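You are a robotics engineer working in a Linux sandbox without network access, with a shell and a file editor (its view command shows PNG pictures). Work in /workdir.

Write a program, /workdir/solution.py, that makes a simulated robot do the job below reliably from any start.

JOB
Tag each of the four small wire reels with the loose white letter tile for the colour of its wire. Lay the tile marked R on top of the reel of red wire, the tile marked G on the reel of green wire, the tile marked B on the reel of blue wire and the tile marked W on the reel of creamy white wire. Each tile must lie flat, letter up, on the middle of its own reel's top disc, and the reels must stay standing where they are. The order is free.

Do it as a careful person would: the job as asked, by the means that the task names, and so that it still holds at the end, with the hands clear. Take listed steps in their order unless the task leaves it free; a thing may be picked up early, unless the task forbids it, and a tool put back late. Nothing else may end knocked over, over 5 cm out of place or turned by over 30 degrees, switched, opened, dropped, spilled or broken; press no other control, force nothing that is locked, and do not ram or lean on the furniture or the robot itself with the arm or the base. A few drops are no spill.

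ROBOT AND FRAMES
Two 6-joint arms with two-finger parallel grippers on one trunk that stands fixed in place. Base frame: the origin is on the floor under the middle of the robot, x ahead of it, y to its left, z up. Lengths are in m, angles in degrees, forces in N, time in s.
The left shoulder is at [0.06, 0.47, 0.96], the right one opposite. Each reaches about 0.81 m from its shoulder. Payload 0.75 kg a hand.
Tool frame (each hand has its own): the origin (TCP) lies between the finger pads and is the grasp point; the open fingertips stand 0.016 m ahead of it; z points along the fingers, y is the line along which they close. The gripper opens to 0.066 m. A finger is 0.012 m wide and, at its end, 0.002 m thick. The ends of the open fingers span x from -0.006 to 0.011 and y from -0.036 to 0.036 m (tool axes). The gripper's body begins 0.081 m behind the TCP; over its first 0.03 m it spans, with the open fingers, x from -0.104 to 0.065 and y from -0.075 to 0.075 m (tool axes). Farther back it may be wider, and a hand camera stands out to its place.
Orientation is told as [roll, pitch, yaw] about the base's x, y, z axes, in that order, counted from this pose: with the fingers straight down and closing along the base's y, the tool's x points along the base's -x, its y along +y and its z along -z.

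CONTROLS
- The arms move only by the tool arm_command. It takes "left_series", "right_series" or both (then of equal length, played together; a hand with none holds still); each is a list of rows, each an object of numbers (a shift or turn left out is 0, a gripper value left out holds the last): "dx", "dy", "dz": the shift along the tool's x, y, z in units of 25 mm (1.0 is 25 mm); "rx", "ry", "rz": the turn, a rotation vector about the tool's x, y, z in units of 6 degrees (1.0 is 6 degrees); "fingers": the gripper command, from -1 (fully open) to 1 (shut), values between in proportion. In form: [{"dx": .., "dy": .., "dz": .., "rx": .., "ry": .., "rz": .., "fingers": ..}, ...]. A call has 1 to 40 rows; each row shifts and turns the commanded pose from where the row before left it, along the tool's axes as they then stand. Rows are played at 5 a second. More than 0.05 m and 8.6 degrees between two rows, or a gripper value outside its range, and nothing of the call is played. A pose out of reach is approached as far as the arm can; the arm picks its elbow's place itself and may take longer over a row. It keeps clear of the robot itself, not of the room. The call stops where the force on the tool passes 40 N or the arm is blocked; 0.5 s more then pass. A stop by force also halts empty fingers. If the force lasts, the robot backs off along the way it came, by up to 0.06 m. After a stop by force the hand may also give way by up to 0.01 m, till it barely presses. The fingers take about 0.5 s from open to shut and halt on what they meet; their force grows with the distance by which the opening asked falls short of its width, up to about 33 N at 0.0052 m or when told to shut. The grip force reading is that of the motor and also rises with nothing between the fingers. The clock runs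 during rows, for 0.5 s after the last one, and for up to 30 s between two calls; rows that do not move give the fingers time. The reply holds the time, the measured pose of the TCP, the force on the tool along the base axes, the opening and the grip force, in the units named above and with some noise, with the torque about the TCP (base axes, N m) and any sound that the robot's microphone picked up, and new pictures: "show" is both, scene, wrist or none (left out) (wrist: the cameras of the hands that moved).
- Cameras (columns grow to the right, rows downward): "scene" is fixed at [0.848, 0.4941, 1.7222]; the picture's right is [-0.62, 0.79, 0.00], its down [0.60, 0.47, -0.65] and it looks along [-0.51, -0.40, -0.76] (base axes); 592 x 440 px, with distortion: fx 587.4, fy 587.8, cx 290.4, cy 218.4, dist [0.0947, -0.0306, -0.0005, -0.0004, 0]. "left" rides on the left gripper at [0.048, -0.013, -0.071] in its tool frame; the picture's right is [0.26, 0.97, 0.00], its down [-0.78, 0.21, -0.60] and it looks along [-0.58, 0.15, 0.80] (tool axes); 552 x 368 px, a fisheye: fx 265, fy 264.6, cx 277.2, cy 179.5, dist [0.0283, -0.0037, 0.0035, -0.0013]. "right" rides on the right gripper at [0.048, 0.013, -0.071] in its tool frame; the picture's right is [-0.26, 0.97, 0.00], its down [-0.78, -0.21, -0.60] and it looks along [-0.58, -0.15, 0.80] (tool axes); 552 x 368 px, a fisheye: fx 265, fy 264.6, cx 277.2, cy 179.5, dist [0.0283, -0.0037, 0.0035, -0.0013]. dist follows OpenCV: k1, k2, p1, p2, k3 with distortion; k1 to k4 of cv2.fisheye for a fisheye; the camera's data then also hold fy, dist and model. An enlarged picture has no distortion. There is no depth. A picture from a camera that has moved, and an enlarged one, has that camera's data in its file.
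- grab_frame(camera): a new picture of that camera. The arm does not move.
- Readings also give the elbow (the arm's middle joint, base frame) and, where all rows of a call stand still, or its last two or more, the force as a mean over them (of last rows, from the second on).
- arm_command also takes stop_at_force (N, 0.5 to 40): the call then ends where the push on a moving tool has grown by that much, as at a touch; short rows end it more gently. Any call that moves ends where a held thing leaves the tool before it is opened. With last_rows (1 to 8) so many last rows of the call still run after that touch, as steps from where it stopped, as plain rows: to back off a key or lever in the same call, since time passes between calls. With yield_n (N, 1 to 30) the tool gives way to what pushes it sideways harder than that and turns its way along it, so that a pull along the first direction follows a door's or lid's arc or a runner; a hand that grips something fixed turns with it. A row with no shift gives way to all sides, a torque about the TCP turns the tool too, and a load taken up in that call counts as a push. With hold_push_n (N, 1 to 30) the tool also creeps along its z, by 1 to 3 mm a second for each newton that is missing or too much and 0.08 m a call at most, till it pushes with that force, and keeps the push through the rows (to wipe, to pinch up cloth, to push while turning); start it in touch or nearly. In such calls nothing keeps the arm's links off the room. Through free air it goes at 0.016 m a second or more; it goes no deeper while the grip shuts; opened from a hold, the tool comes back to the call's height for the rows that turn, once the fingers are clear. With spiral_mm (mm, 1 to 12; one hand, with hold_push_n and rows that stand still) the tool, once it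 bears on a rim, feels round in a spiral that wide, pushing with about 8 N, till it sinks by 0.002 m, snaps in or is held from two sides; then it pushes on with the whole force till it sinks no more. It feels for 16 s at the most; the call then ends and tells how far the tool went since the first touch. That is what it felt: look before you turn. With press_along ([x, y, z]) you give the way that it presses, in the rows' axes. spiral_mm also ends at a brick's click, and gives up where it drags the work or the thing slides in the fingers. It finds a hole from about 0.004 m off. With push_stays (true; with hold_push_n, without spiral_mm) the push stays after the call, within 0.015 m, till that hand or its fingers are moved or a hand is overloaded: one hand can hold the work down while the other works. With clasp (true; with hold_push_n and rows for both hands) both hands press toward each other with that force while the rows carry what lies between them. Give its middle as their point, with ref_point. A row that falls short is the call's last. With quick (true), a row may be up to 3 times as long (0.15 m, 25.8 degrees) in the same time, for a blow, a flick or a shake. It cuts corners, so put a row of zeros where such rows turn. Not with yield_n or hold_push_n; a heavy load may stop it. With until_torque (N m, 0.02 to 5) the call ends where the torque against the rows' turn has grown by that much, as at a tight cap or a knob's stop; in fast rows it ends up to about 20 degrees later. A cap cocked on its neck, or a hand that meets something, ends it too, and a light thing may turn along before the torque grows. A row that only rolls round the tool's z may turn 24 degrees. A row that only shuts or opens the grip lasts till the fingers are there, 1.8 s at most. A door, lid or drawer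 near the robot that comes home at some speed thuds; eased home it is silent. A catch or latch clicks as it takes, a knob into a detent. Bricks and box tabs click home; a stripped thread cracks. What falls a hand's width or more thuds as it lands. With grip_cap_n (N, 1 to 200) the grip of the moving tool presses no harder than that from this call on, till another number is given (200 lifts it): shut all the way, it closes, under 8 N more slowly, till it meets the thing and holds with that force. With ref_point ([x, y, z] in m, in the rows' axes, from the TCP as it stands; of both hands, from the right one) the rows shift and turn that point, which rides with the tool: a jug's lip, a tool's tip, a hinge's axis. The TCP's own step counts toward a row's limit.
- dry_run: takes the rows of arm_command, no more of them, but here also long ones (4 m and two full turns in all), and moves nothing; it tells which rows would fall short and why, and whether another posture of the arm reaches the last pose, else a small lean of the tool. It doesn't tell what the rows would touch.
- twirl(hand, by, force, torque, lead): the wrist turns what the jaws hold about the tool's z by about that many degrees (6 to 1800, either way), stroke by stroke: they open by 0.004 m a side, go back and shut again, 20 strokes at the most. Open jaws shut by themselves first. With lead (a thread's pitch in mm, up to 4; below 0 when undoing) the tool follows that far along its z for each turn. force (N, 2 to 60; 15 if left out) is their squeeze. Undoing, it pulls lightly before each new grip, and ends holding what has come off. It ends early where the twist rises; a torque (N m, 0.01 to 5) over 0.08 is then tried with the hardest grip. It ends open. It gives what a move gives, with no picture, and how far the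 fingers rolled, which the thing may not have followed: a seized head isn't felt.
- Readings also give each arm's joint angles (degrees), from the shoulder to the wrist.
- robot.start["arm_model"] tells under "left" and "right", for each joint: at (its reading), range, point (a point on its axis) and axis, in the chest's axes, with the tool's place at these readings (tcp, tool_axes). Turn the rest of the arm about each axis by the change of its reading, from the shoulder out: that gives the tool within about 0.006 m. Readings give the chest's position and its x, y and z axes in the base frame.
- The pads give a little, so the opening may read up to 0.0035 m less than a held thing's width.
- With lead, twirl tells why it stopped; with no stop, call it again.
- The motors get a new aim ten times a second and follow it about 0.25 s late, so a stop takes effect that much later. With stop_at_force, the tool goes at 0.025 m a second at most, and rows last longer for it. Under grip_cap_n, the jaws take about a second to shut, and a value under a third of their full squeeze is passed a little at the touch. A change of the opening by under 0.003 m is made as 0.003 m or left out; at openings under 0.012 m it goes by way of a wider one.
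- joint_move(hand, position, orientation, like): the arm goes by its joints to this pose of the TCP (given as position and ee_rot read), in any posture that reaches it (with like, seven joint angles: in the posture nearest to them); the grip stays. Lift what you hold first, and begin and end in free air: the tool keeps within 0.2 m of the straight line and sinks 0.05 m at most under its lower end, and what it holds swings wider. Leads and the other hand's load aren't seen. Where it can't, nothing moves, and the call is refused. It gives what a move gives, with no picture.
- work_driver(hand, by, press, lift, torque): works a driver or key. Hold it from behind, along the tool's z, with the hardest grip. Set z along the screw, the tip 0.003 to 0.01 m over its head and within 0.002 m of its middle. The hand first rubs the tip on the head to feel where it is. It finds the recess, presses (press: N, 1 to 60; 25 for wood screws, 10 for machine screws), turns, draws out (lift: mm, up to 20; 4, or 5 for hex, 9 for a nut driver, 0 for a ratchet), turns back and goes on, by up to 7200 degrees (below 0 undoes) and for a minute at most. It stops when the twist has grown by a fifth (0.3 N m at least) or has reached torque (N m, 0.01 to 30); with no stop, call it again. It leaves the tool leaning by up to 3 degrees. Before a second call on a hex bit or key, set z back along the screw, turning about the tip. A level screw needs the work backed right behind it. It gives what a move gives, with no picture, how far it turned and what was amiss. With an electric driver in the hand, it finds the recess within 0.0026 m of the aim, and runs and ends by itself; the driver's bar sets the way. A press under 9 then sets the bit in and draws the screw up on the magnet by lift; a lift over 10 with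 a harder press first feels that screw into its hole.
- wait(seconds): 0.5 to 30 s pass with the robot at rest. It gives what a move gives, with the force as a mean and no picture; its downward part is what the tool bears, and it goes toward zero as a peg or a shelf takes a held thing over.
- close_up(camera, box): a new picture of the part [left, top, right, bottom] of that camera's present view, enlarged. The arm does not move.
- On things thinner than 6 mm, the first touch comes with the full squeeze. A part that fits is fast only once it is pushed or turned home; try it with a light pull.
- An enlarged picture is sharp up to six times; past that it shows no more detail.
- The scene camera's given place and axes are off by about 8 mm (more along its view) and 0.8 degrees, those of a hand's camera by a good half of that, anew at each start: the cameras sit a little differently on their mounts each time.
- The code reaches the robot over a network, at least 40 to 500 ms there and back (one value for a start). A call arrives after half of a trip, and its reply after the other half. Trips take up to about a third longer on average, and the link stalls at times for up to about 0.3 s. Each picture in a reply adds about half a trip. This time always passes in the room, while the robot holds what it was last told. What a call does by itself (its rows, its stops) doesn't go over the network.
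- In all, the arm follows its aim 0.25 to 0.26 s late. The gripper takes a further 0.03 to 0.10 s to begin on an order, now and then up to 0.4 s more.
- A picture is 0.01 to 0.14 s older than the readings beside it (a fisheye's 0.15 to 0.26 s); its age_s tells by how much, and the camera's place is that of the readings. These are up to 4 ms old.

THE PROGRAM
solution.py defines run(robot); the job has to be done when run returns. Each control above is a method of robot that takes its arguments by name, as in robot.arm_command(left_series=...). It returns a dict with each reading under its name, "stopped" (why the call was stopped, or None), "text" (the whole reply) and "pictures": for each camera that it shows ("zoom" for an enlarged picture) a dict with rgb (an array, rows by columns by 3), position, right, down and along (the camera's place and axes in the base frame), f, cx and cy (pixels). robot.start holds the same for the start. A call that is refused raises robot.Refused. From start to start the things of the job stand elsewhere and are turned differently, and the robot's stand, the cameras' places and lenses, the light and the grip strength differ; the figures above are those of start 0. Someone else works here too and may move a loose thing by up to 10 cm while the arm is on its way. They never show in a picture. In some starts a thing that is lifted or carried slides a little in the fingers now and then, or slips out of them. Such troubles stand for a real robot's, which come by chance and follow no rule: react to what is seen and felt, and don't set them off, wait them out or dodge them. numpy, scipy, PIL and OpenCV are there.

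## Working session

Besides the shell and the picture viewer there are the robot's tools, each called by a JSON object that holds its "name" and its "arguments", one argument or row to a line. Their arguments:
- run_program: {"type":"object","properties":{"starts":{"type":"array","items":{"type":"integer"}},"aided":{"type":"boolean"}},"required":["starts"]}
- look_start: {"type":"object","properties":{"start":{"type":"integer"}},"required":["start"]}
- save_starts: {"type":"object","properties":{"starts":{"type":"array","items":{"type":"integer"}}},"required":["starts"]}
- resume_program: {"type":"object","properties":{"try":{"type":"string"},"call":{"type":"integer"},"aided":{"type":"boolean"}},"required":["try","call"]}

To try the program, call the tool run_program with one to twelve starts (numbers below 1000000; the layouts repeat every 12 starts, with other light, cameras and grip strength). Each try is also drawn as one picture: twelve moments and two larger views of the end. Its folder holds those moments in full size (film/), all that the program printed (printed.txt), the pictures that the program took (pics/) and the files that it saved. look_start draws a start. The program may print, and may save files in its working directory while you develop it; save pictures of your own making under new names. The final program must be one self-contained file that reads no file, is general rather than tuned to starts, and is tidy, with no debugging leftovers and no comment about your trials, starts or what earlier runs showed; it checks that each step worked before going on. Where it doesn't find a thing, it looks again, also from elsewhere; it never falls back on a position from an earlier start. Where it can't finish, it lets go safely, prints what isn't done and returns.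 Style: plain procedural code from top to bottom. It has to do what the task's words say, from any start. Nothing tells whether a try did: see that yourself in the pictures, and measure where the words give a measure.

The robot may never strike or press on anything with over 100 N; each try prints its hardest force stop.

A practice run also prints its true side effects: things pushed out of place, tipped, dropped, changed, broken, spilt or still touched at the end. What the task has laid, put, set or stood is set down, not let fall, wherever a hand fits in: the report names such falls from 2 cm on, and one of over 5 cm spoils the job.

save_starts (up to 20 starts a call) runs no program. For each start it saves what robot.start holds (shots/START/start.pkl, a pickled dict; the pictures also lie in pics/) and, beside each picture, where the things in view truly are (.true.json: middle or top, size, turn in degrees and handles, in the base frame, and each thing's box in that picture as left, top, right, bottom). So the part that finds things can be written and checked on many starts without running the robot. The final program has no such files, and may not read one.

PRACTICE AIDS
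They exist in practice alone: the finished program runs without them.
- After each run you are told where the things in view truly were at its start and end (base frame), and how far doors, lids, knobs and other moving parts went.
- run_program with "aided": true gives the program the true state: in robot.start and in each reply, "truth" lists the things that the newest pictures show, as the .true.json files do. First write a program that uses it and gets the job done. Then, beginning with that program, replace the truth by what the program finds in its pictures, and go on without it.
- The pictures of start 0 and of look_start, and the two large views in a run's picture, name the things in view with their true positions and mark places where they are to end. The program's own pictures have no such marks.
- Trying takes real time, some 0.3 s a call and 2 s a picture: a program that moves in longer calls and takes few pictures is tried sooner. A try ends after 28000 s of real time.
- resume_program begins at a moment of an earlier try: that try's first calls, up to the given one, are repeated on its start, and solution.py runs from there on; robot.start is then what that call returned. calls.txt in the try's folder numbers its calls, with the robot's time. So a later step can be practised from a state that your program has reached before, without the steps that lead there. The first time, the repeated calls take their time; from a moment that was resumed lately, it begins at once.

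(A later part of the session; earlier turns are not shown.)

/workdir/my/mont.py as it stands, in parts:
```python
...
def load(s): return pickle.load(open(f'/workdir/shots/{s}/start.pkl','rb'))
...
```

View /workdir/my/m_scene.png

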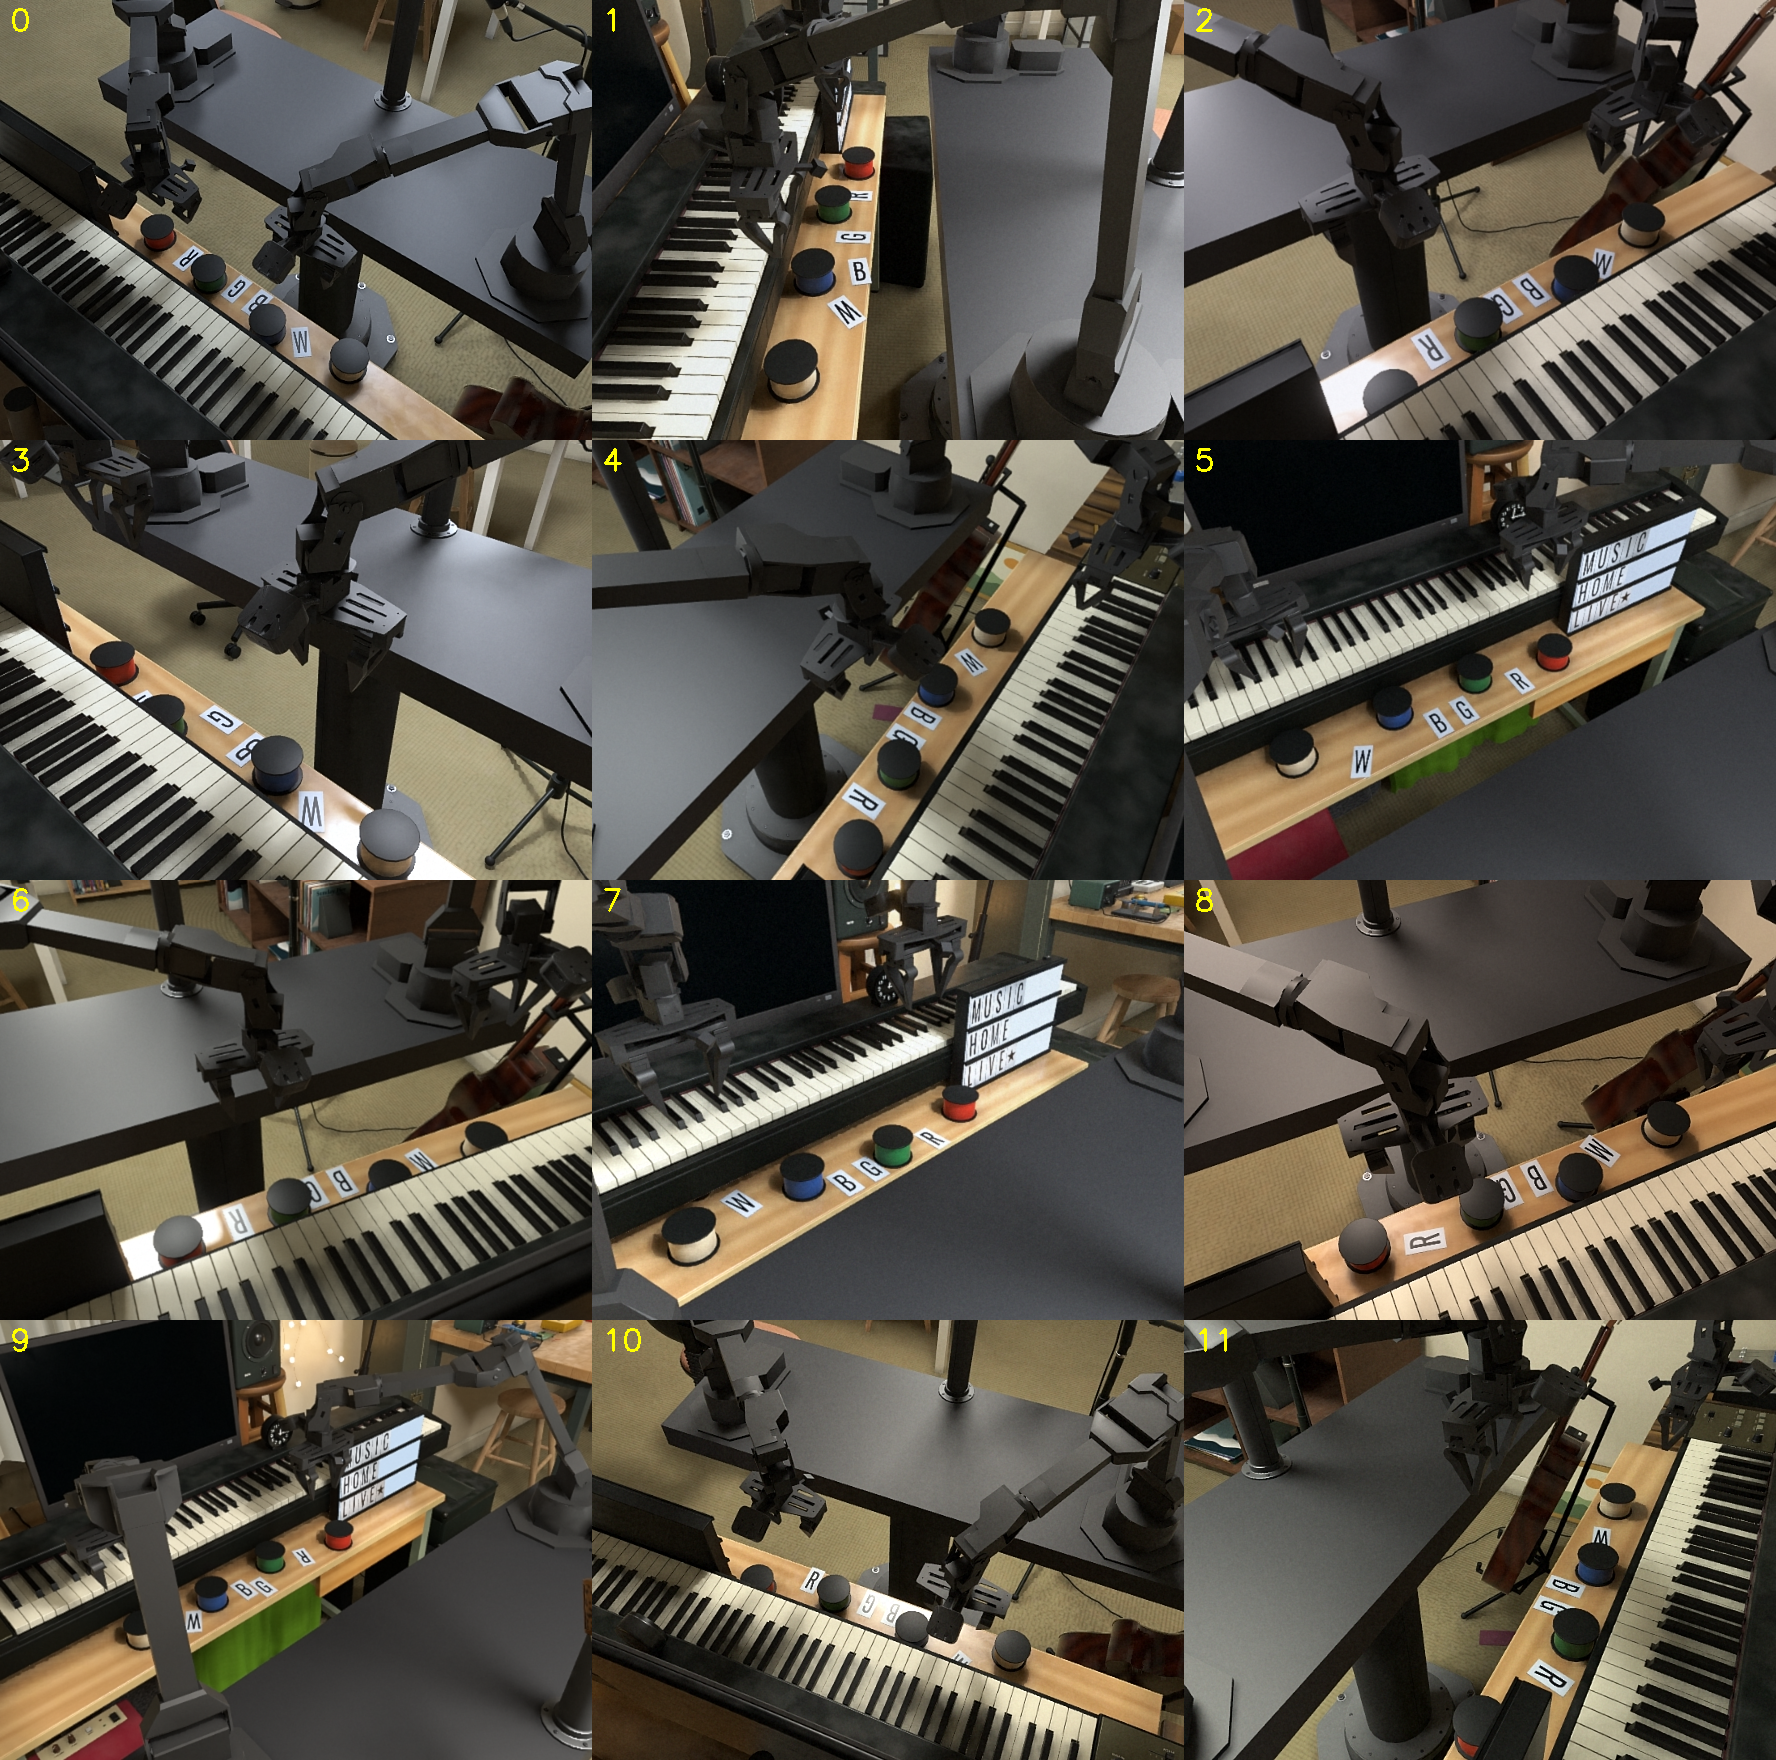

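View /workdir/my/m_left.png

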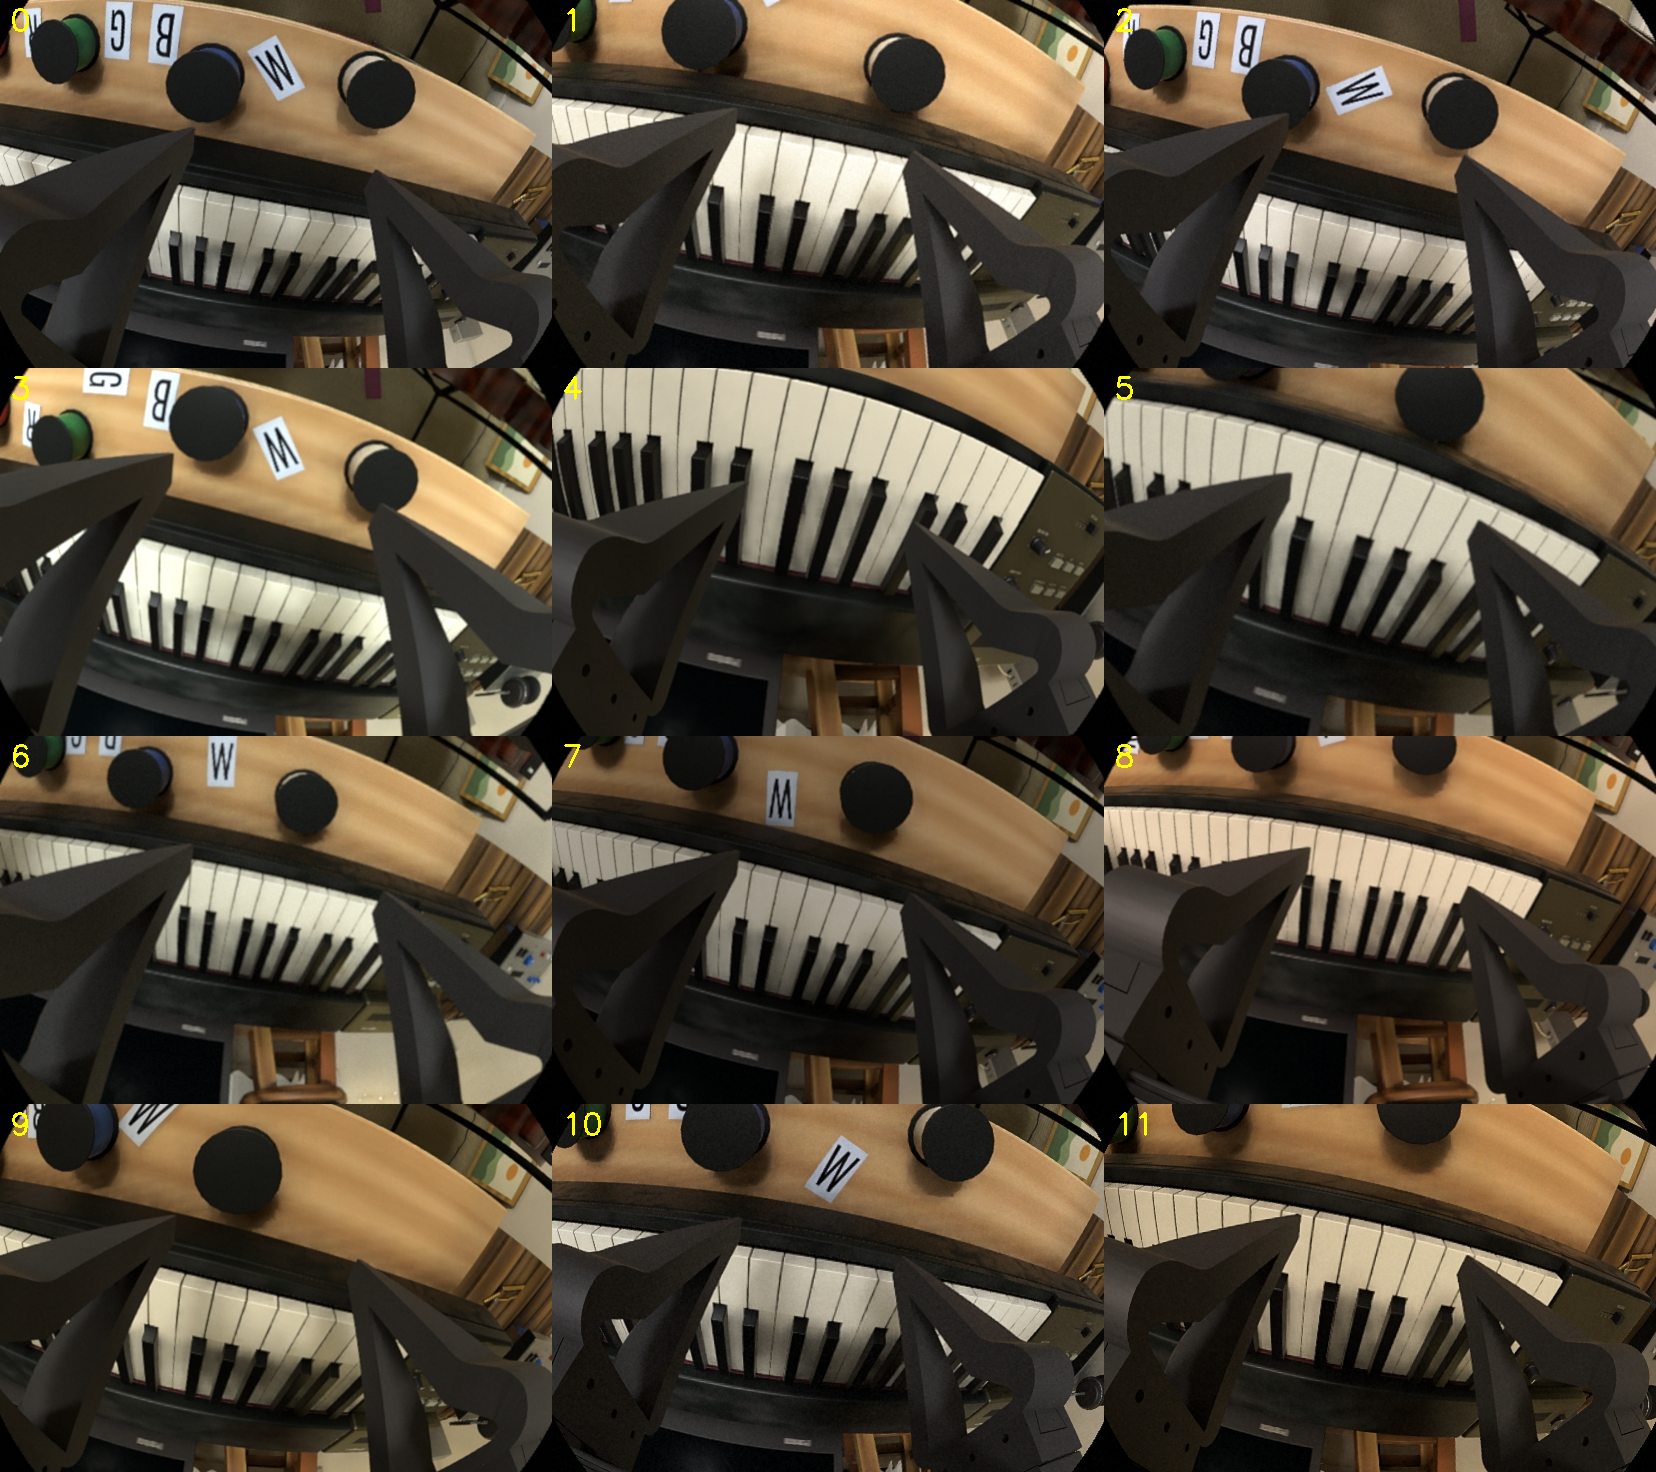

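View /workdir/my/m_right.png

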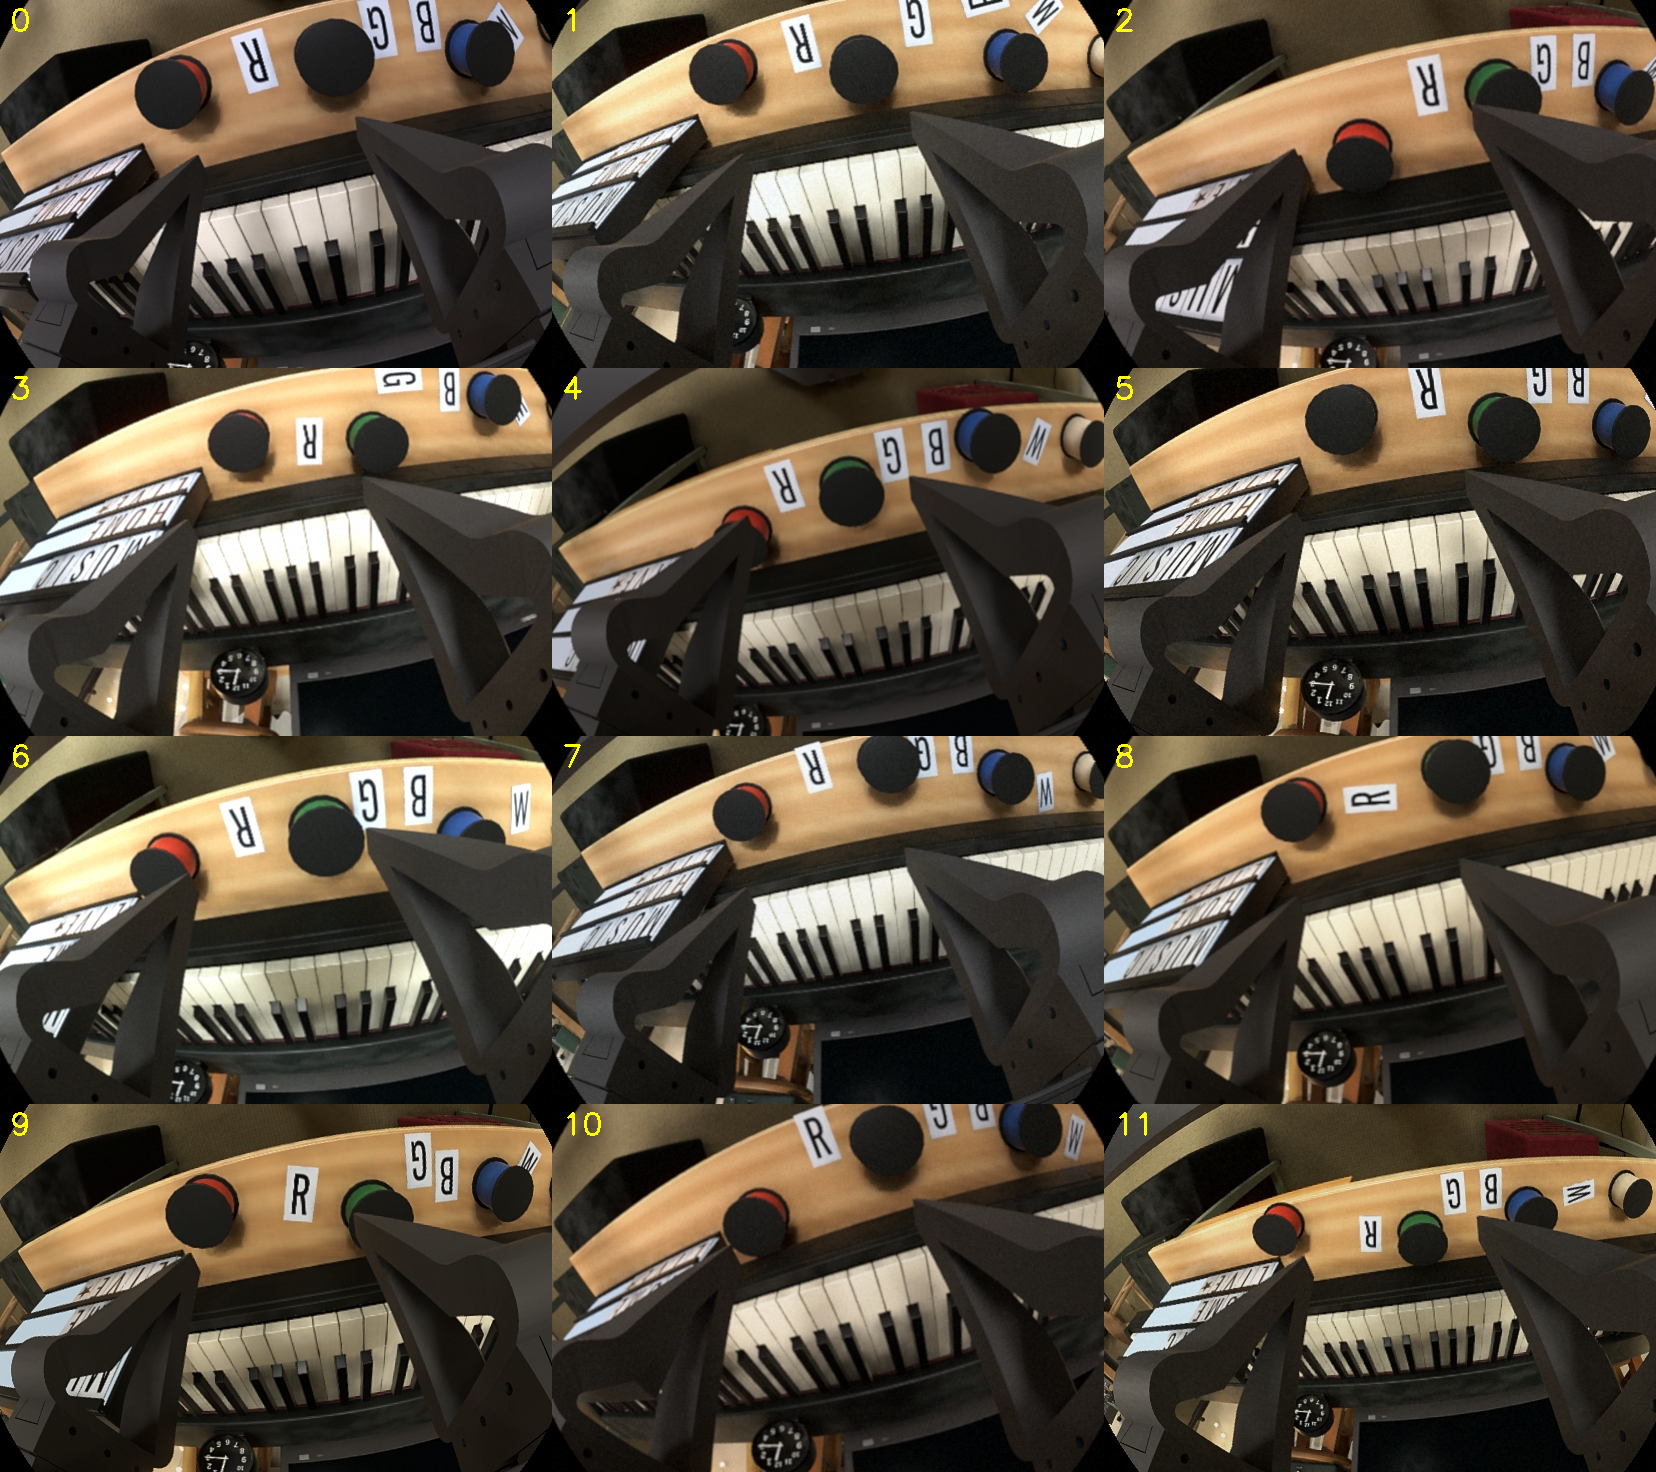

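```bash
cd /workdir; cat > my/tr.py <<'E'
import json,pickle,numpy as np
def truth(s):
    out=[]
    for c in ['scene','left','right']:
        for t in json.load(open(f'/workdir/shots/{s}/pics/000_{c}.true.json'))['things']:
            if not any(o['name']==t['name'] and o['centre']==t['centre'] for o in out): out.append(t)
    return out
if __name__=='__main__':
  for s in range(20):
    T=truth(s); d=pickle.load(open(f'/workdir/shots/{s}/start.pkl','rb'))
    print(s,'L',d['left_position'],d['left_ee_rot'],'R',d['right_position'],d['right_ee_rot'],'chest',d['chest position'])
    print('  tiles',[(t['centre'][0],t['centre'][1],t['yaw']) for t in sorted(T,key=lambda t:t['centre'][1]) if 'tile' in t['name']], {(tuple(t['size']),tuple(t['foot_top_z'])) for t in T if 'size' in t and ('tile' in t['name'] or 'reel' in t['name'])})
    print('  reels',[(t['centre'][0],t['centre'][1]) for t in sorted(T,key=lambda t:t['centre'][1]) if 'reel' in t['name']])
    print('  other',[(t['name'],t['centre'],t.get('size'),t.get('yaw')) for t in T if 'reel' not in t['name'] and 'tile' not in t['name'] and ('piano' not in t['name'] or 'middle c' in t['name'] or 'small g' in t['name'] or 'middle g' in t['name'])], [t['axis'] for t in T if 'axis' in t][:1])
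E
python3 my/tr.py
```

```text
0 L [0.3751, 0.1846, 0.9269] [0.4, 0.3, 0.0] R [0.4069, -0.0923, 0.9082] [-0.5, 0.5, 0.2] chest [-0.0, 0.0, 0.9602]
  tiles [(0.38, -0.12, -90.0), (0.375, 0.01, -90.0), (0.375, 0.065, -90.0), (0.389, 0.184, 134.0)] {((0.032, 0.062, 0.001), (0.72, 0.721)), ((0.07, 0.07, 0.043), (0.72, 0.763))}
  reels [(0.38, -0.204), (0.392, -0.047), (0.41, 0.12), (0.375, 0.281)]
  other [('piano middle c key', [0.547, -0.077, 0.819], None, None), ('piano middle g key', [0.547, -0.172, 0.819], None, None), ('piano small g key', [0.547, -0.008, 0.819], None, None)] [[0.0, -1.0, 0.0]]
1 L [0.3911, 0.2821, 0.9157] [0.3, 0.5, -0.1] R [0.352, -0.0304, 0.9559] [-0.6, 0.5, 0.3] chest [0.0, 0.0, 0.9601]
  tiles [(0.33, -0.07, -90.0), (0.325, 0.06, -90.0), (0.307, 0.148, -168.0), (0.32, 0.238, 40.0)] {((0.032, 0.062, 0.001), (0.72, 0.721)), ((0.07, 0.07, 0.043), (0.72, 0.763))}
  reels [(0.332, -0.16), (0.368, -0.01), (0.378, 0.175), (0.378, 0.361)]
  other [] [[0.0, -1.0, 0.0]]
2 L [0.4264, 0.2046, 0.919] [0.5, 0.7, -0.1] R [0.388, -0.1552, 0.9144] [-0.6, 0.5, 0.0] chest [0.0002, -0.0001, 0.96]
  tiles [(0.481, -0.337, -90.0), (0.481, -0.303, -90.0), (0.481, -0.303, -90.0), (0.43, -0.12, -90.0), (0.425, 0.01, -90.0), (0.425, 0.065, -90.0), (0.446, 0.194, 38.0)] {((0.032, 0.062, 0.001), (0.72, 0.721)), ((0.07, 0.07, 0.043), (0.72, 0.763)), ((0.032, 0.062, 0.001), (0.796, 0.859)), ((0.032, 0.062, 0.001), (0.866, 0.928))}
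  reels [(0.483, -0.205), (0.447, -0.05), (0.46, 0.12), (0.429, 0.293)]
  other [] [[0.0, -1.0, 0.0]]
3 L [0.3707, 0.1919, 0.9373] [0.3, 0.4, -0.1] R [0.3824, -0.1682, 0.9864] [-0.4, 0.5, 0.0] chest [0.0, -0.0, 0.9601]
  tiles [(0.431, -0.337, -90.0), (0.431, -0.303, -90.0), (0.431, -0.303, -90.0), (0.426, -0.135, -99.0), (0.36, -0.009, 2.0), (0.375, 0.065, -90.0), (0.397, 0.2, -49.0)] {((0.032, 0.062, 0.001), (0.72, 0.721)), ((0.07, 0.07, 0.043), (0.72, 0.763)), ((0.032, 0.062, 0.001), (0.796, 0.859)), ((0.032, 0.062, 0.001), (0.866, 0.928))}
  reels [(0.4, -0.216), (0.433, -0.054), (0.383, 0.128), (0.385, 0.306)]
  other [] [[0.0, -1.0, 0.0]]
4 L [0.4784, 0.2946, 0.9234] [0.3, 0.7, -0.1] R [0.2824, -0.0629, 0.9326] [-0.6, 0.3, 0.1] chest [0.0001, -0.0, 0.96]
  tiles [(0.33, -0.12, -90.0), (0.325, 0.01, -90.0), (0.325, 0.065, -90.0), (0.338, 0.221, -114.0)] {((0.032, 0.062, 0.001), (0.72, 0.721)), ((0.07, 0.07, 0.043), (0.72, 0.763))}
  reels [(0.371, -0.188), (0.347, -0.047), (0.319, 0.123), (0.335, 0.303)]
  other [] [[0.0, -1.0, 0.0]]
5 L [0.4835, 0.3288, 0.9075] [0.2, 0.7, -0.1] R [0.4025, -0.112, 0.9464] [-0.6, 0.5, 0.1] chest [0.0, -0.0, 0.96]
  tiles [(0.38, -0.07, -90.0), (0.375, 0.06, -90.0), (0.375, 0.115, -90.0), (0.373, 0.264, -119.0)] {((0.032, 0.062, 0.001), (0.72, 0.721)), ((0.07, 0.07, 0.043), (0.72, 0.763))}
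  reels [(0.391, -0.161), (0.426, 0.004), (0.432, 0.174), (0.433, 0.354)]
  other [] [[0.0, -1.0, 0.0]]
6 L [0.3451, 0.3216, 0.9898] [0.3, 0.5, -0.1] R [0.2888, -0.0149, 0.9152] [-0.8, 0.4, 0.1] chest [0.0001, 0.0001, 0.9599]
  tiles [(0.33, -0.07, -90.0), (0.325, 0.061, -89.0), (0.325, 0.115, -90.0), (0.345, 0.262, 100.0)] {((0.032, 0.062, 0.001), (0.72, 0.721)), ((0.07, 0.07, 0.043), (0.72, 0.763))}
  reels [(0.346, -0.162), (0.346, 0.01), (0.374, 0.172), (0.363, 0.367)]
  other [('piano middle c key', [0.497, -0.027, 0.819], None, None)] [[0.0, -1.0, 0.0]]
7 L [0.3793, 0.2632, 0.9418] [0.3, 0.3, 0.0] R [0.3358, -0.1113, 0.9954] [-0.7, 0.5, 0.0] chest [-0.0, -0.0002, 0.9601]
  tiles [(0.317, -0.128, -88.0), (0.325, 0.011, -90.0), (0.325, 0.065, -90.0), (0.393, 0.212, -80.0)] {((0.032, 0.062, 0.001), (0.72, 0.721)), ((0.07, 0.07, 0.043), (0.72, 0.763))}
  reels [(0.342, -0.229), (0.326, -0.04), (0.36, 0.12), (0.358, 0.304)]
  other [] [[0.0, -1.0, 0.0]]
8 L [0.4521, 0.2674, 0.9897] [0.3, 0.6, 0.0] R [0.3977, -0.1275, 0.9675] [-0.7, 0.5, 0.0] chest [-0.0001, 0.0001, 0.9599]
  tiles [(0.431, -0.303, -90.0), (0.401, -0.14, 167.0), (0.375, 0.01, -89.0), (0.375, 0.065, -90.0), (0.372, 0.187, 116.0)] {((0.032, 0.062, 0.001), (0.72, 0.721)), ((0.07, 0.07, 0.043), (0.72, 0.763)), ((0.032, 0.062, 0.001), (0.866, 0.928))}
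  reels [(0.38, -0.224), (0.389, -0.04), (0.41, 0.12), (0.38, 0.305)]
  other [] [[0.0, -1.0, 0.0]]
9 L [0.4596, 0.3507, 0.9013] [0.2, 0.6, -0.1] R [0.4069, -0.093, 0.9232] [-0.6, 0.5, 0.1] chest [-0.0001, -0.0001, 0.9599]
  tiles [(0.481, -0.253, -90.0), (0.443, -0.077, 73.0), (0.425, 0.06, -90.0), (0.446, 0.097, -90.0), (0.438, 0.233, 56.0)] {((0.032, 0.062, 0.001), (0.866, 0.928)), ((0.032, 0.062, 0.001), (0.72, 0.721)), ((0.07, 0.07, 0.043), (0.72, 0.763)), ((0.032, 0.062, 0.001), (0.72, 0.722)), ((0.07, 0.07, 0.043), (0.72, 0.764))}
  reels [(0.429, -0.178), (0.474, -0.002), (0.46, 0.17), (0.466, 0.329)]
  other [] [[0.0, -1.0, 0.0]]
10 L [0.4336, 0.2108, 0.9024] [0.4, 0.6, -0.1] R [0.3982, -0.1267, 0.9497] [-0.7, 0.4, 0.0] chest [-0.0, -0.0001, 0.96]
  tiles [(0.368, -0.126, 90.0), (0.375, 0.01, -90.0), (0.375, 0.065, -90.0), (0.437, 0.223, 68.0)] {((0.032, 0.062, 0.001), (0.72, 0.721)), ((0.07, 0.07, 0.043), (0.72, 0.763))}
  reels [(0.429, -0.221), (0.391, -0.062), (0.41, 0.12), (0.375, 0.314)]
  other [] [[0.0, -1.0, 0.0]]
11 L [0.4632, 0.3015, 0.9164] [0.3, 0.6, -0.1] R [0.2827, -0.0632, 1.0037] [-0.6, 0.4, 0.0] chest [-0.0001, -0.0001, 0.9599]
  tiles [(0.418, -0.119, -102.0), (0.375, 0.01, -90.0), (0.375, 0.065, -90.0), (0.392, 0.218, -168.0)] {((0.032, 0.062, 0.001), (0.72, 0.721)), ((0.07, 0.07, 0.043), (0.72, 0.763))}
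  reels [(0.368, -0.246), (0.427, -0.045), (0.41, 0.12), (0.389, 0.317)]
  other [] [[0.0, -1.0, 0.0]]
12 L [0.4365, 0.2721, 0.9484] [0.4, 0.5, -0.1] R [0.393, -0.1424, 0.9624] [-0.6, 0.5, 0.1] chest [0.0, -0.0001, 0.9599]
  tiles [(0.432, -0.303, -90.0), (0.38, -0.12, -90.0), (0.375, 0.01, -90.0), (0.375, 0.065, -90.0), (0.389, 0.184, 134.0)] {((0.032, 0.062, 0.001), (0.72, 0.721)), ((0.07, 0.07, 0.043), (0.72, 0.763)), ((0.032, 0.062, 0.001), (0.866, 0.928))}
  reels [(0.38, -0.204), (0.392, -0.047), (0.41, 0.12), (0.375, 0.281)]
  other [] [[0.0, -1.0, 0.0]]
13 L [0.4208, 0.3701, 0.9373] [0.3, 0.6, -0.1] R [0.2852, -0.0453, 0.8748] [-0.6, 0.3, 0.0] chest [0.0, -0.0, 0.9598]
  tiles [(0.33, -0.07, -90.0), (0.325, 0.06, -90.0), (0.307, 0.148, -168.0), (0.32, 0.238, 40.0)] {((0.032, 0.062, 0.001), (0.72, 0.721)), ((0.07, 0.07, 0.043), (0.72, 0.763))}
  reels [(0.332, -0.16), (0.368, -0.01), (0.378, 0.175), (0.378, 0.361)]
  other [] [[0.0, -1.0, 0.0]]
14 L [0.3566, 0.2176, 0.9788] [0.4, 0.5, -0.2] R [0.3987, -0.1235, 0.9147] [-0.5, 0.6, 0.1] chest [-0.0002, -0.0, 0.96]
  tiles [(0.481, -0.303, -90.0), (0.43, -0.12, -90.0), (0.425, 0.01, -90.0), (0.425, 0.065, -90.0), (0.446, 0.194, 38.0)] {((0.032, 0.062, 0.001), (0.72, 0.721)), ((0.07, 0.07, 0.043), (0.72, 0.763)), ((0.032, 0.062, 0.001), (0.866, 0.928))}
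  reels [(0.483, -0.205), (0.447, -0.05), (0.46, 0.12), (0.429, 0.293)]
  other [('piano middle c key', [0.597, -0.077, 0.819], None, None), ('piano middle g key', [0.597, -0.172, 0.819], None, None)] [[0.0, -1.0, 0.0]]
15 L [0.4353, 0.273, 0.9778] [0.2, 0.6, -0.1] R [0.3904, -0.1498, 0.9497] [-0.4, 0.4, 0.0] chest [0.0, -0.0001, 0.9601]
  tiles [(0.431, -0.337, -90.0), (0.431, -0.303, -90.0), (0.431, -0.303, -90.0), (0.426, -0.135, -99.0), (0.36, -0.009, 2.0), (0.375, 0.065, -90.0), (0.397, 0.2, -49.0)] {((0.032, 0.062, 0.001), (0.72, 0.721)), ((0.07, 0.07, 0.043), (0.72, 0.763)), ((0.032, 0.062, 0.001), (0.796, 0.859)), ((0.032, 0.062, 0.001), (0.866, 0.928))}
  reels [(0.4, -0.216), (0.433, -0.054), (0.383, 0.128), (0.385, 0.306)]
  other [] [[0.0, -1.0, 0.0]]
16 L [0.4302, 0.3237, 0.9224] [0.2, 0.6, -0.1] R [0.3358, -0.1124, 0.9902] [-0.6, 0.2, 0.1] chest [-0.0002, -0.0, 0.9599]
  tiles [(0.33, -0.12, -90.0), (0.325, 0.01, -90.0), (0.325, 0.065, -90.0), (0.338, 0.221, -114.0)] {((0.032, 0.062, 0.001), (0.72, 0.721)), ((0.07, 0.07, 0.043), (0.72, 0.763))}
  reels [(0.371, -0.188), (0.347, -0.047), (0.319, 0.123), (0.335, 0.303)]
  other [] [[0.0, -1.0, 0.0]]
17 L [0.3732, 0.3047, 0.9293] [0.2, 0.5, -0.1] R [0.4057, -0.0997, 0.908] [-0.6, 0.5, 0.0] chest [-0.0001, -0.0002, 0.96]
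  tiles [(0.431, -0.253, -90.0), (0.431, -0.253, -90.0), (0.38, -0.07, -90.0), (0.375, 0.06, -90.0), (0.375, 0.115, -90.0), (0.373, 0.264, -119.0)] {((0.032, 0.062, 0.001), (0.72, 0.721)), ((0.07, 0.07, 0.043), (0.72, 0.763)), ((0.032, 0.062, 0.001), (0.796, 0.859)), ((0.032, 0.062, 0.001), (0.866, 0.928))}
  reels [(0.391, -0.161), (0.426, 0.004), (0.432, 0.174), (0.433, 0.354)]
  other [('piano middle g key', [0.547, -0.122, 0.819], None, None)] [[0.0, -1.0, 0.0]]
18 L [0.438, 0.3772, 0.9262] [0.2, 0.6, -0.1] R [0.2892, -0.0094, 0.968] [-0.8, 0.4, 0.0] chest [-0.0, -0.0002, 0.96]
  tiles [(0.33, -0.07, -90.0), (0.325, 0.061, -89.0), (0.325, 0.115, -90.0), (0.345, 0.262, 100.0)] {((0.032, 0.062, 0.001), (0.72, 0.721)), ((0.07, 0.07, 0.043), (0.72, 0.763))}
  reels [(0.346, -0.162), (0.346, 0.01), (0.374, 0.172), (0.363, 0.367)]
  other [] [[0.0, -1.0, 0.0]]
19 L [0.3774, 0.1808, 0.942] [0.5, 0.4, -0.1] R [0.3931, -0.1394, 0.9105] [-0.6, 0.6, -0.1] chest [-0.0001, -0.0001, 0.96]
  tiles [(0.317, -0.128, -88.0), (0.325, 0.011, -90.0), (0.325, 0.065, -90.0), (0.393, 0.212, -80.0)] {((0.032, 0.062, 0.001), (0.72, 0.721)), ((0.07, 0.07, 0.043), (0.72, 0.763))}
  reels [(0.342, -0.229), (0.326, -0.04), (0.36, 0.12), (0.358, 0.304)]
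  other [('piano middle g key', [0.497, -0.172, 0.819], None, None), ('piano middle c key', [0.497, -0.077, 0.819], None, None)] [[0.0, -1.0, 0.0]]
```

```bash
cd /workdir; cat > my/c.py <<'E'
import pickle,numpy as np
from scipy.spatial.transform import Rotation as Ro
np.set_printoptions(precision=4,suppress=True,linewidth=200)
for s in range(20):
    d=pickle.load(open(f'/workdir/shots/{s}/start.pkl','rb'))
    for h in ['left','right']:
        p=d['pictures'][h]
        R=Ro.from_euler('xyz',d[h+'_ee_rot'],degrees=True).as_matrix()@np.diag([-1,1,-1.])
        print(s,h,R.T@(p['position']-d[h+'_position']),R.T@p['along'],R.T@p['right'],p['f'],p['fy'],p['cx'],p['cy'],p['dist'],p['rgb'].shape,p['model'],d[h+'_gripper_width'])
    p=d['pictures']['scene']; print('    scene',p['position'],p['along'],p['f'],p['model'])
E
python3 my/c.py
```

```text
0 left [ 0.0479 -0.0129 -0.0708] [-0.5787  0.1521  0.8013] [0.2564 0.9665 0.0017] 265.0 264.6 277.2 179.5 [ 0.0283 -0.0037  0.0035 -0.0013] (368, 552, 3) fisheye 0.0659
0 right [ 0.0484  0.0138 -0.0714] [-0.5784 -0.1528  0.8012] [-0.2559  0.9667 -0.0003] 265.0 264.6 277.2 179.5 [ 0.0283 -0.0037  0.0035 -0.0013] (368, 552, 3) fisheye 0.0659
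    scene [0.848  0.4941 1.7222] [-0.5094 -0.3998 -0.7621] 587.4 radial
1 left [ 0.0479 -0.013  -0.0711] [-0.576   0.1534  0.803 ] [ 0.2557  0.9668 -0.0013] 265.0 264.6 277.2 179.5 [ 0.0283 -0.0037  0.0035 -0.0013] (368, 552, 3) fisheye 0.066
1 right [ 0.0481  0.0141 -0.0714] [-0.5758 -0.1527  0.8032] [-0.2576  0.9663 -0.001 ] 265.0 264.6 277.2 179.5 [ 0.0283 -0.0037  0.0035 -0.0013] (368, 552, 3) fisheye 0.066
    scene [0.2469 0.7636 1.3175] [ 0.0337 -0.7858 -0.6175] 512.7 radial
2 left [ 0.048  -0.0125 -0.071 ] [-0.5773  0.1534  0.802 ] [ 0.2563  0.9666 -0.0003] 265.0 264.6 277.2 179.5 [ 0.0283 -0.0037  0.0035 -0.0013] (368, 552, 3) fisheye 0.0661
2 right [ 0.048   0.0121 -0.0713] [-0.5779 -0.1521  0.8017] [-0.2566  0.9665 -0.0015] 265.0 264.6 277.2 179.5 [ 0.0283 -0.0037  0.0035 -0.0013] (368, 552, 3) fisheye 0.0661
    scene [ 0.8277 -0.3114  1.3925] [-0.6032  0.4016 -0.6891] 550.5 radial
3 left [ 0.0478 -0.0125 -0.071 ] [-0.5762  0.152   0.803 ] [0.2556 0.9668 0.0004] 265.0 264.6 277.2 179.5 [ 0.0283 -0.0037  0.0035 -0.0013] (368, 552, 3) fisheye 0.066
3 right [ 0.0484  0.0114 -0.0713] [-0.577  -0.1534  0.8022] [-0.2554  0.9668  0.0012] 265.0 264.6 277.2 179.5 [ 0.0283 -0.0037  0.0035 -0.0013] (368, 552, 3) fisheye 0.066
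    scene [0.7643 0.4875 1.3457] [-0.5878 -0.5147 -0.6241] 572.3 radial
4 left [ 0.0481 -0.0122 -0.0709] [-0.5776  0.1523  0.802 ] [0.2565 0.9666 0.0011] 265.0 264.6 277.2 179.5 [ 0.0283 -0.0037  0.0035 -0.0013] (368, 552, 3) fisheye 0.0659
4 right [ 0.0474  0.0117 -0.0713] [-0.5772 -0.152   0.8023] [-0.2555  0.9668 -0.0007] 265.0 264.6 277.2 179.5 [ 0.0283 -0.0037  0.0035 -0.0013] (368, 552, 3) fisheye 0.0659
    scene [ 0.5321 -0.3756  1.4611] [-0.3487  0.5192 -0.7803] 497.7 radial
5 left [ 0.048  -0.0129 -0.0709] [-0.5768  0.1523  0.8025] [ 0.2552  0.9669 -0.0001] 265.0 264.6 277.2 179.5 [ 0.0283 -0.0037  0.0035 -0.0013] (368, 552, 3) fisheye 0.066
5 right [ 0.0469  0.0129 -0.0712] [-0.5764 -0.1532  0.8026] [-0.2572  0.9663 -0.0003] 265.0 264.6 277.2 179.5 [ 0.0283 -0.0037  0.0035 -0.0013] (368, 552, 3) fisheye 0.066
    scene [-0.1344  0.3634  1.4763] [ 0.5832 -0.3753 -0.7204] 513.6 radial
6 left [ 0.0476 -0.0127 -0.0711] [-0.5776  0.152   0.802 ] [0.2566 0.9665 0.0017] 265.0 264.6 277.2 179.5 [ 0.0283 -0.0037  0.0035 -0.0013] (368, 552, 3) fisheye 0.066
6 right [ 0.0489  0.0138 -0.0714] [-0.5776 -0.1539  0.8016] [-0.2561  0.9667  0.001 ] 265.0 264.6 277.2 179.5 [ 0.0283 -0.0037  0.0035 -0.0013] (368, 552, 3) fisheye 0.066
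    scene [ 0.7918 -0.1825  1.3924] [-0.6752  0.3099 -0.6694] 511.8 radial
7 left [ 0.0483 -0.0127 -0.0711] [-0.5793  0.1525  0.8008] [ 0.2541  0.9671 -0.0003] 265.0 264.6 277.2 179.5 [ 0.0283 -0.0037  0.0035 -0.0013] (368, 552, 3) fisheye 0.0659
7 right [ 0.0466  0.0129 -0.0716] [-0.5784 -0.1522  0.8015] [-0.2573  0.9663 -0.0021] 265.0 264.6 277.2 179.5 [ 0.0283 -0.0037  0.0035 -0.0013] (368, 552, 3) fisheye 0.0659
    scene [-0.2313  0.4903  1.302 ] [ 0.6274 -0.5719 -0.5285] 558.5 radial
8 left [ 0.0476 -0.0121 -0.0713] [-0.5753  0.1509  0.8038] [0.2548 0.967  0.0008] 265.0 264.6 277.2 179.5 [ 0.0283 -0.0037  0.0035 -0.0013] (368, 552, 3) fisheye 0.066
8 right [ 0.0495  0.012  -0.0712] [-0.5761 -0.1534  0.8028] [-0.2574  0.9664 -0.0001] 265.0 264.6 277.2 179.5 [ 0.0283 -0.0037  0.0035 -0.0013] (368, 552, 3) fisheye 0.066
    scene [ 0.6964 -0.189   1.5047] [-0.5271  0.2267 -0.819 ] 538.6 radial
9 left [ 0.0477 -0.0128 -0.0708] [-0.5769  0.1517  0.8027] [0.2561 0.9667 0.0015] 265.0 264.6 277.2 179.5 [ 0.0283 -0.0037  0.0035 -0.0013] (368, 552, 3) fisheye 0.066
9 right [ 0.049   0.0132 -0.0713] [-0.5758 -0.1544  0.8029] [-0.257   0.9664  0.0014] 265.0 264.6 277.2 179.5 [ 0.0283 -0.0037  0.0035 -0.0013] (368, 552, 3) fisheye 0.066
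    scene [-0.3412  0.6713  1.5654] [ 0.6049 -0.5374 -0.5876] 587.4 radial
10 left [ 0.048  -0.0127 -0.0708] [-0.577   0.152   0.8025] [0.2552 0.9669 0.0003] 265.0 264.6 277.2 179.5 [ 0.0283 -0.0037  0.0035 -0.0013] (368, 552, 3) fisheye 0.066
10 right [ 0.049   0.0123 -0.0714] [-0.5755 -0.153   0.8034] [-0.2564  0.9666  0.0004] 265.0 264.6 277.2 179.5 [ 0.0283 -0.0037  0.0035 -0.0013] (368, 552, 3) fisheye 0.066
    scene [0.9372 0.2759 1.8102] [-0.5467 -0.2201 -0.8079] 587.4 radial
11 left [ 0.0481 -0.0131 -0.0709] [-0.5776  0.1512  0.8023] [0.254  0.9673 0.0005] 265.0 264.6 277.2 179.5 [ 0.0283 -0.0037  0.0035 -0.0013] (368, 552, 3) fisheye 0.0659
11 right [ 0.0474  0.0137 -0.0715] [-0.5778 -0.1543  0.8015] [-0.2571  0.9665  0.0008] 265.0 264.6 277.2 179.5 [ 0.0283 -0.0037  0.0035 -0.0013] (368, 552, 3) fisheye 0.0659
    scene [ 0.5237 -0.5588  1.362 ] [-0.3478  0.6727 -0.6531] 511.6 radial
12 left [ 0.0478 -0.0129 -0.0711] [-0.5767  0.1525  0.8026] [0.2568 0.9664 0.001 ] 265.0 264.6 277.2 179.5 [ 0.0283 -0.0037  0.0035 -0.0013] (368, 552, 3) fisheye 0.066
12 right [ 0.0488  0.0139 -0.0715] [-0.5766 -0.1524  0.8026] [-0.2559  0.9666 -0.0004] 265.0 264.6 277.2 179.5 [ 0.0283 -0.0037  0.0035 -0.0013] (368, 552, 3) fisheye 0.066
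    scene [-0.1299  0.4924  1.3302] [ 0.5552 -0.5899 -0.5863] 587.4 radial
13 left [ 0.0483 -0.0126 -0.0712] [-0.5782  0.1529  0.8015] [ 0.2553  0.9669 -0.0003] 265.0 264.6 277.2 179.5 [ 0.0283 -0.0037  0.0035 -0.0013] (368, 552, 3) fisheye 0.0659
13 right [ 0.0471  0.0131 -0.0713] [-0.5775 -0.1521  0.8021] [-0.2568  0.9664 -0.0016] 265.0 264.6 277.2 179.5 [ 0.0283 -0.0037  0.0035 -0.0013] (368, 552, 3) fisheye 0.0659
    scene [-0.3263  0.4874  1.7903] [ 0.4987 -0.3758 -0.7811] 587.4 radial
14 left [ 0.0477 -0.0126 -0.0708] [-0.5757  0.1541  0.8031] [ 0.2574  0.9662 -0.0009] 265.0 264.6 277.2 179.5 [ 0.0283 -0.0037  0.0035 -0.0013] (368, 552, 3) fisheye 0.066
14 right [ 0.0485  0.0137 -0.0715] [-0.5764 -0.1528  0.8027] [-0.2556  0.9668  0.0005] 265.0 264.6 277.2 179.5 [ 0.0283 -0.0037  0.0035 -0.0013] (368, 552, 3) fisheye 0.066
    scene [0.6888 0.4377 1.4725] [-0.432  -0.4694 -0.7701] 528.7 radial
15 left [ 0.0478 -0.0132 -0.071 ] [-0.576   0.1526  0.8031] [0.257  0.9664 0.0008] 265.0 264.6 277.2 179.5 [ 0.0283 -0.0037  0.0035 -0.0013] (368, 552, 3) fisheye 0.0659
15 right [ 0.0484  0.0143 -0.0713] [-0.5766 -0.1539  0.8025] [-0.2558  0.9667  0.0018] 265.0 264.6 277.2 179.5 [ 0.0283 -0.0037  0.0035 -0.0013] (368, 552, 3) fisheye 0.0659
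    scene [-0.1238 -0.4691  1.3011] [ 0.5618  0.6265 -0.5402] 587.4 radial
16 left [ 0.048  -0.0127 -0.0709] [-0.5768  0.1545  0.8021] [ 0.2566  0.9666 -0.0016] 265.0 264.6 277.2 179.5 [ 0.0283 -0.0037  0.0035 -0.0013] (368, 552, 3) fisheye 0.066
16 right [ 0.0477  0.0137 -0.0714] [-0.5768 -0.1518  0.8027] [-0.2568  0.9665 -0.0018] 265.0 264.6 277.2 179.5 [ 0.0283 -0.0037  0.0035 -0.0013] (368, 552, 3) fisheye 0.066
    scene [-0.1753  0.5233  1.33  ] [ 0.5626 -0.5964 -0.5726] 587.4 radial
17 left [ 0.0483 -0.0132 -0.071 ] [-0.5775  0.1529  0.8019] [0.2562 0.9667 0.0002] 265.0 264.6 277.2 179.5 [ 0.0283 -0.0037  0.0035 -0.0013] (368, 552, 3) fisheye 0.066
17 right [ 0.0472  0.0132 -0.0713] [-0.5777 -0.1528  0.8017] [-0.2558  0.9668 -0.0001] 265.0 264.6 277.2 179.5 [ 0.0283 -0.0037  0.0035 -0.0013] (368, 552, 3) fisheye 0.066
    scene [-0.2278  0.4189  1.3638] [ 0.6822 -0.4341 -0.5883] 525.9 radial
18 left [ 0.048  -0.0131 -0.071 ] [-0.5774  0.1531  0.802 ] [ 0.2559  0.9667 -0.0002] 265.0 264.6 277.2 179.5 [ 0.0283 -0.0037  0.0035 -0.0013] (368, 552, 3) fisheye 0.066
18 right [ 0.0473  0.0134 -0.0716] [-0.5774 -0.151   0.8024] [-0.2555  0.9669 -0.0019] 265.0 264.6 277.2 179.5 [ 0.0283 -0.0037  0.0035 -0.0013] (368, 552, 3) fisheye 0.066
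    scene [-0.3195  0.6984  1.6625] [ 0.4953 -0.5481 -0.674 ] 587.4 radial
19 left [ 0.0486 -0.0132 -0.0709] [-0.5779  0.1537  0.8015] [0.2571 0.9664 0.    ] 265.0 264.6 277.2 179.5 [ 0.0283 -0.0037  0.0035 -0.0013] (368, 552, 3) fisheye 0.066
19 right [ 0.0469  0.0124 -0.0716] [-0.5778 -0.1508  0.8021] [-0.2548  0.967  -0.0018] 265.0 264.6 277.2 179.5 [ 0.0283 -0.0037  0.0035 -0.0013] (368, 552, 3) fisheye 0.066
    scene [-0.1301  0.4856  1.3967] [ 0.4778 -0.5861 -0.6544] 564.3 radial
```

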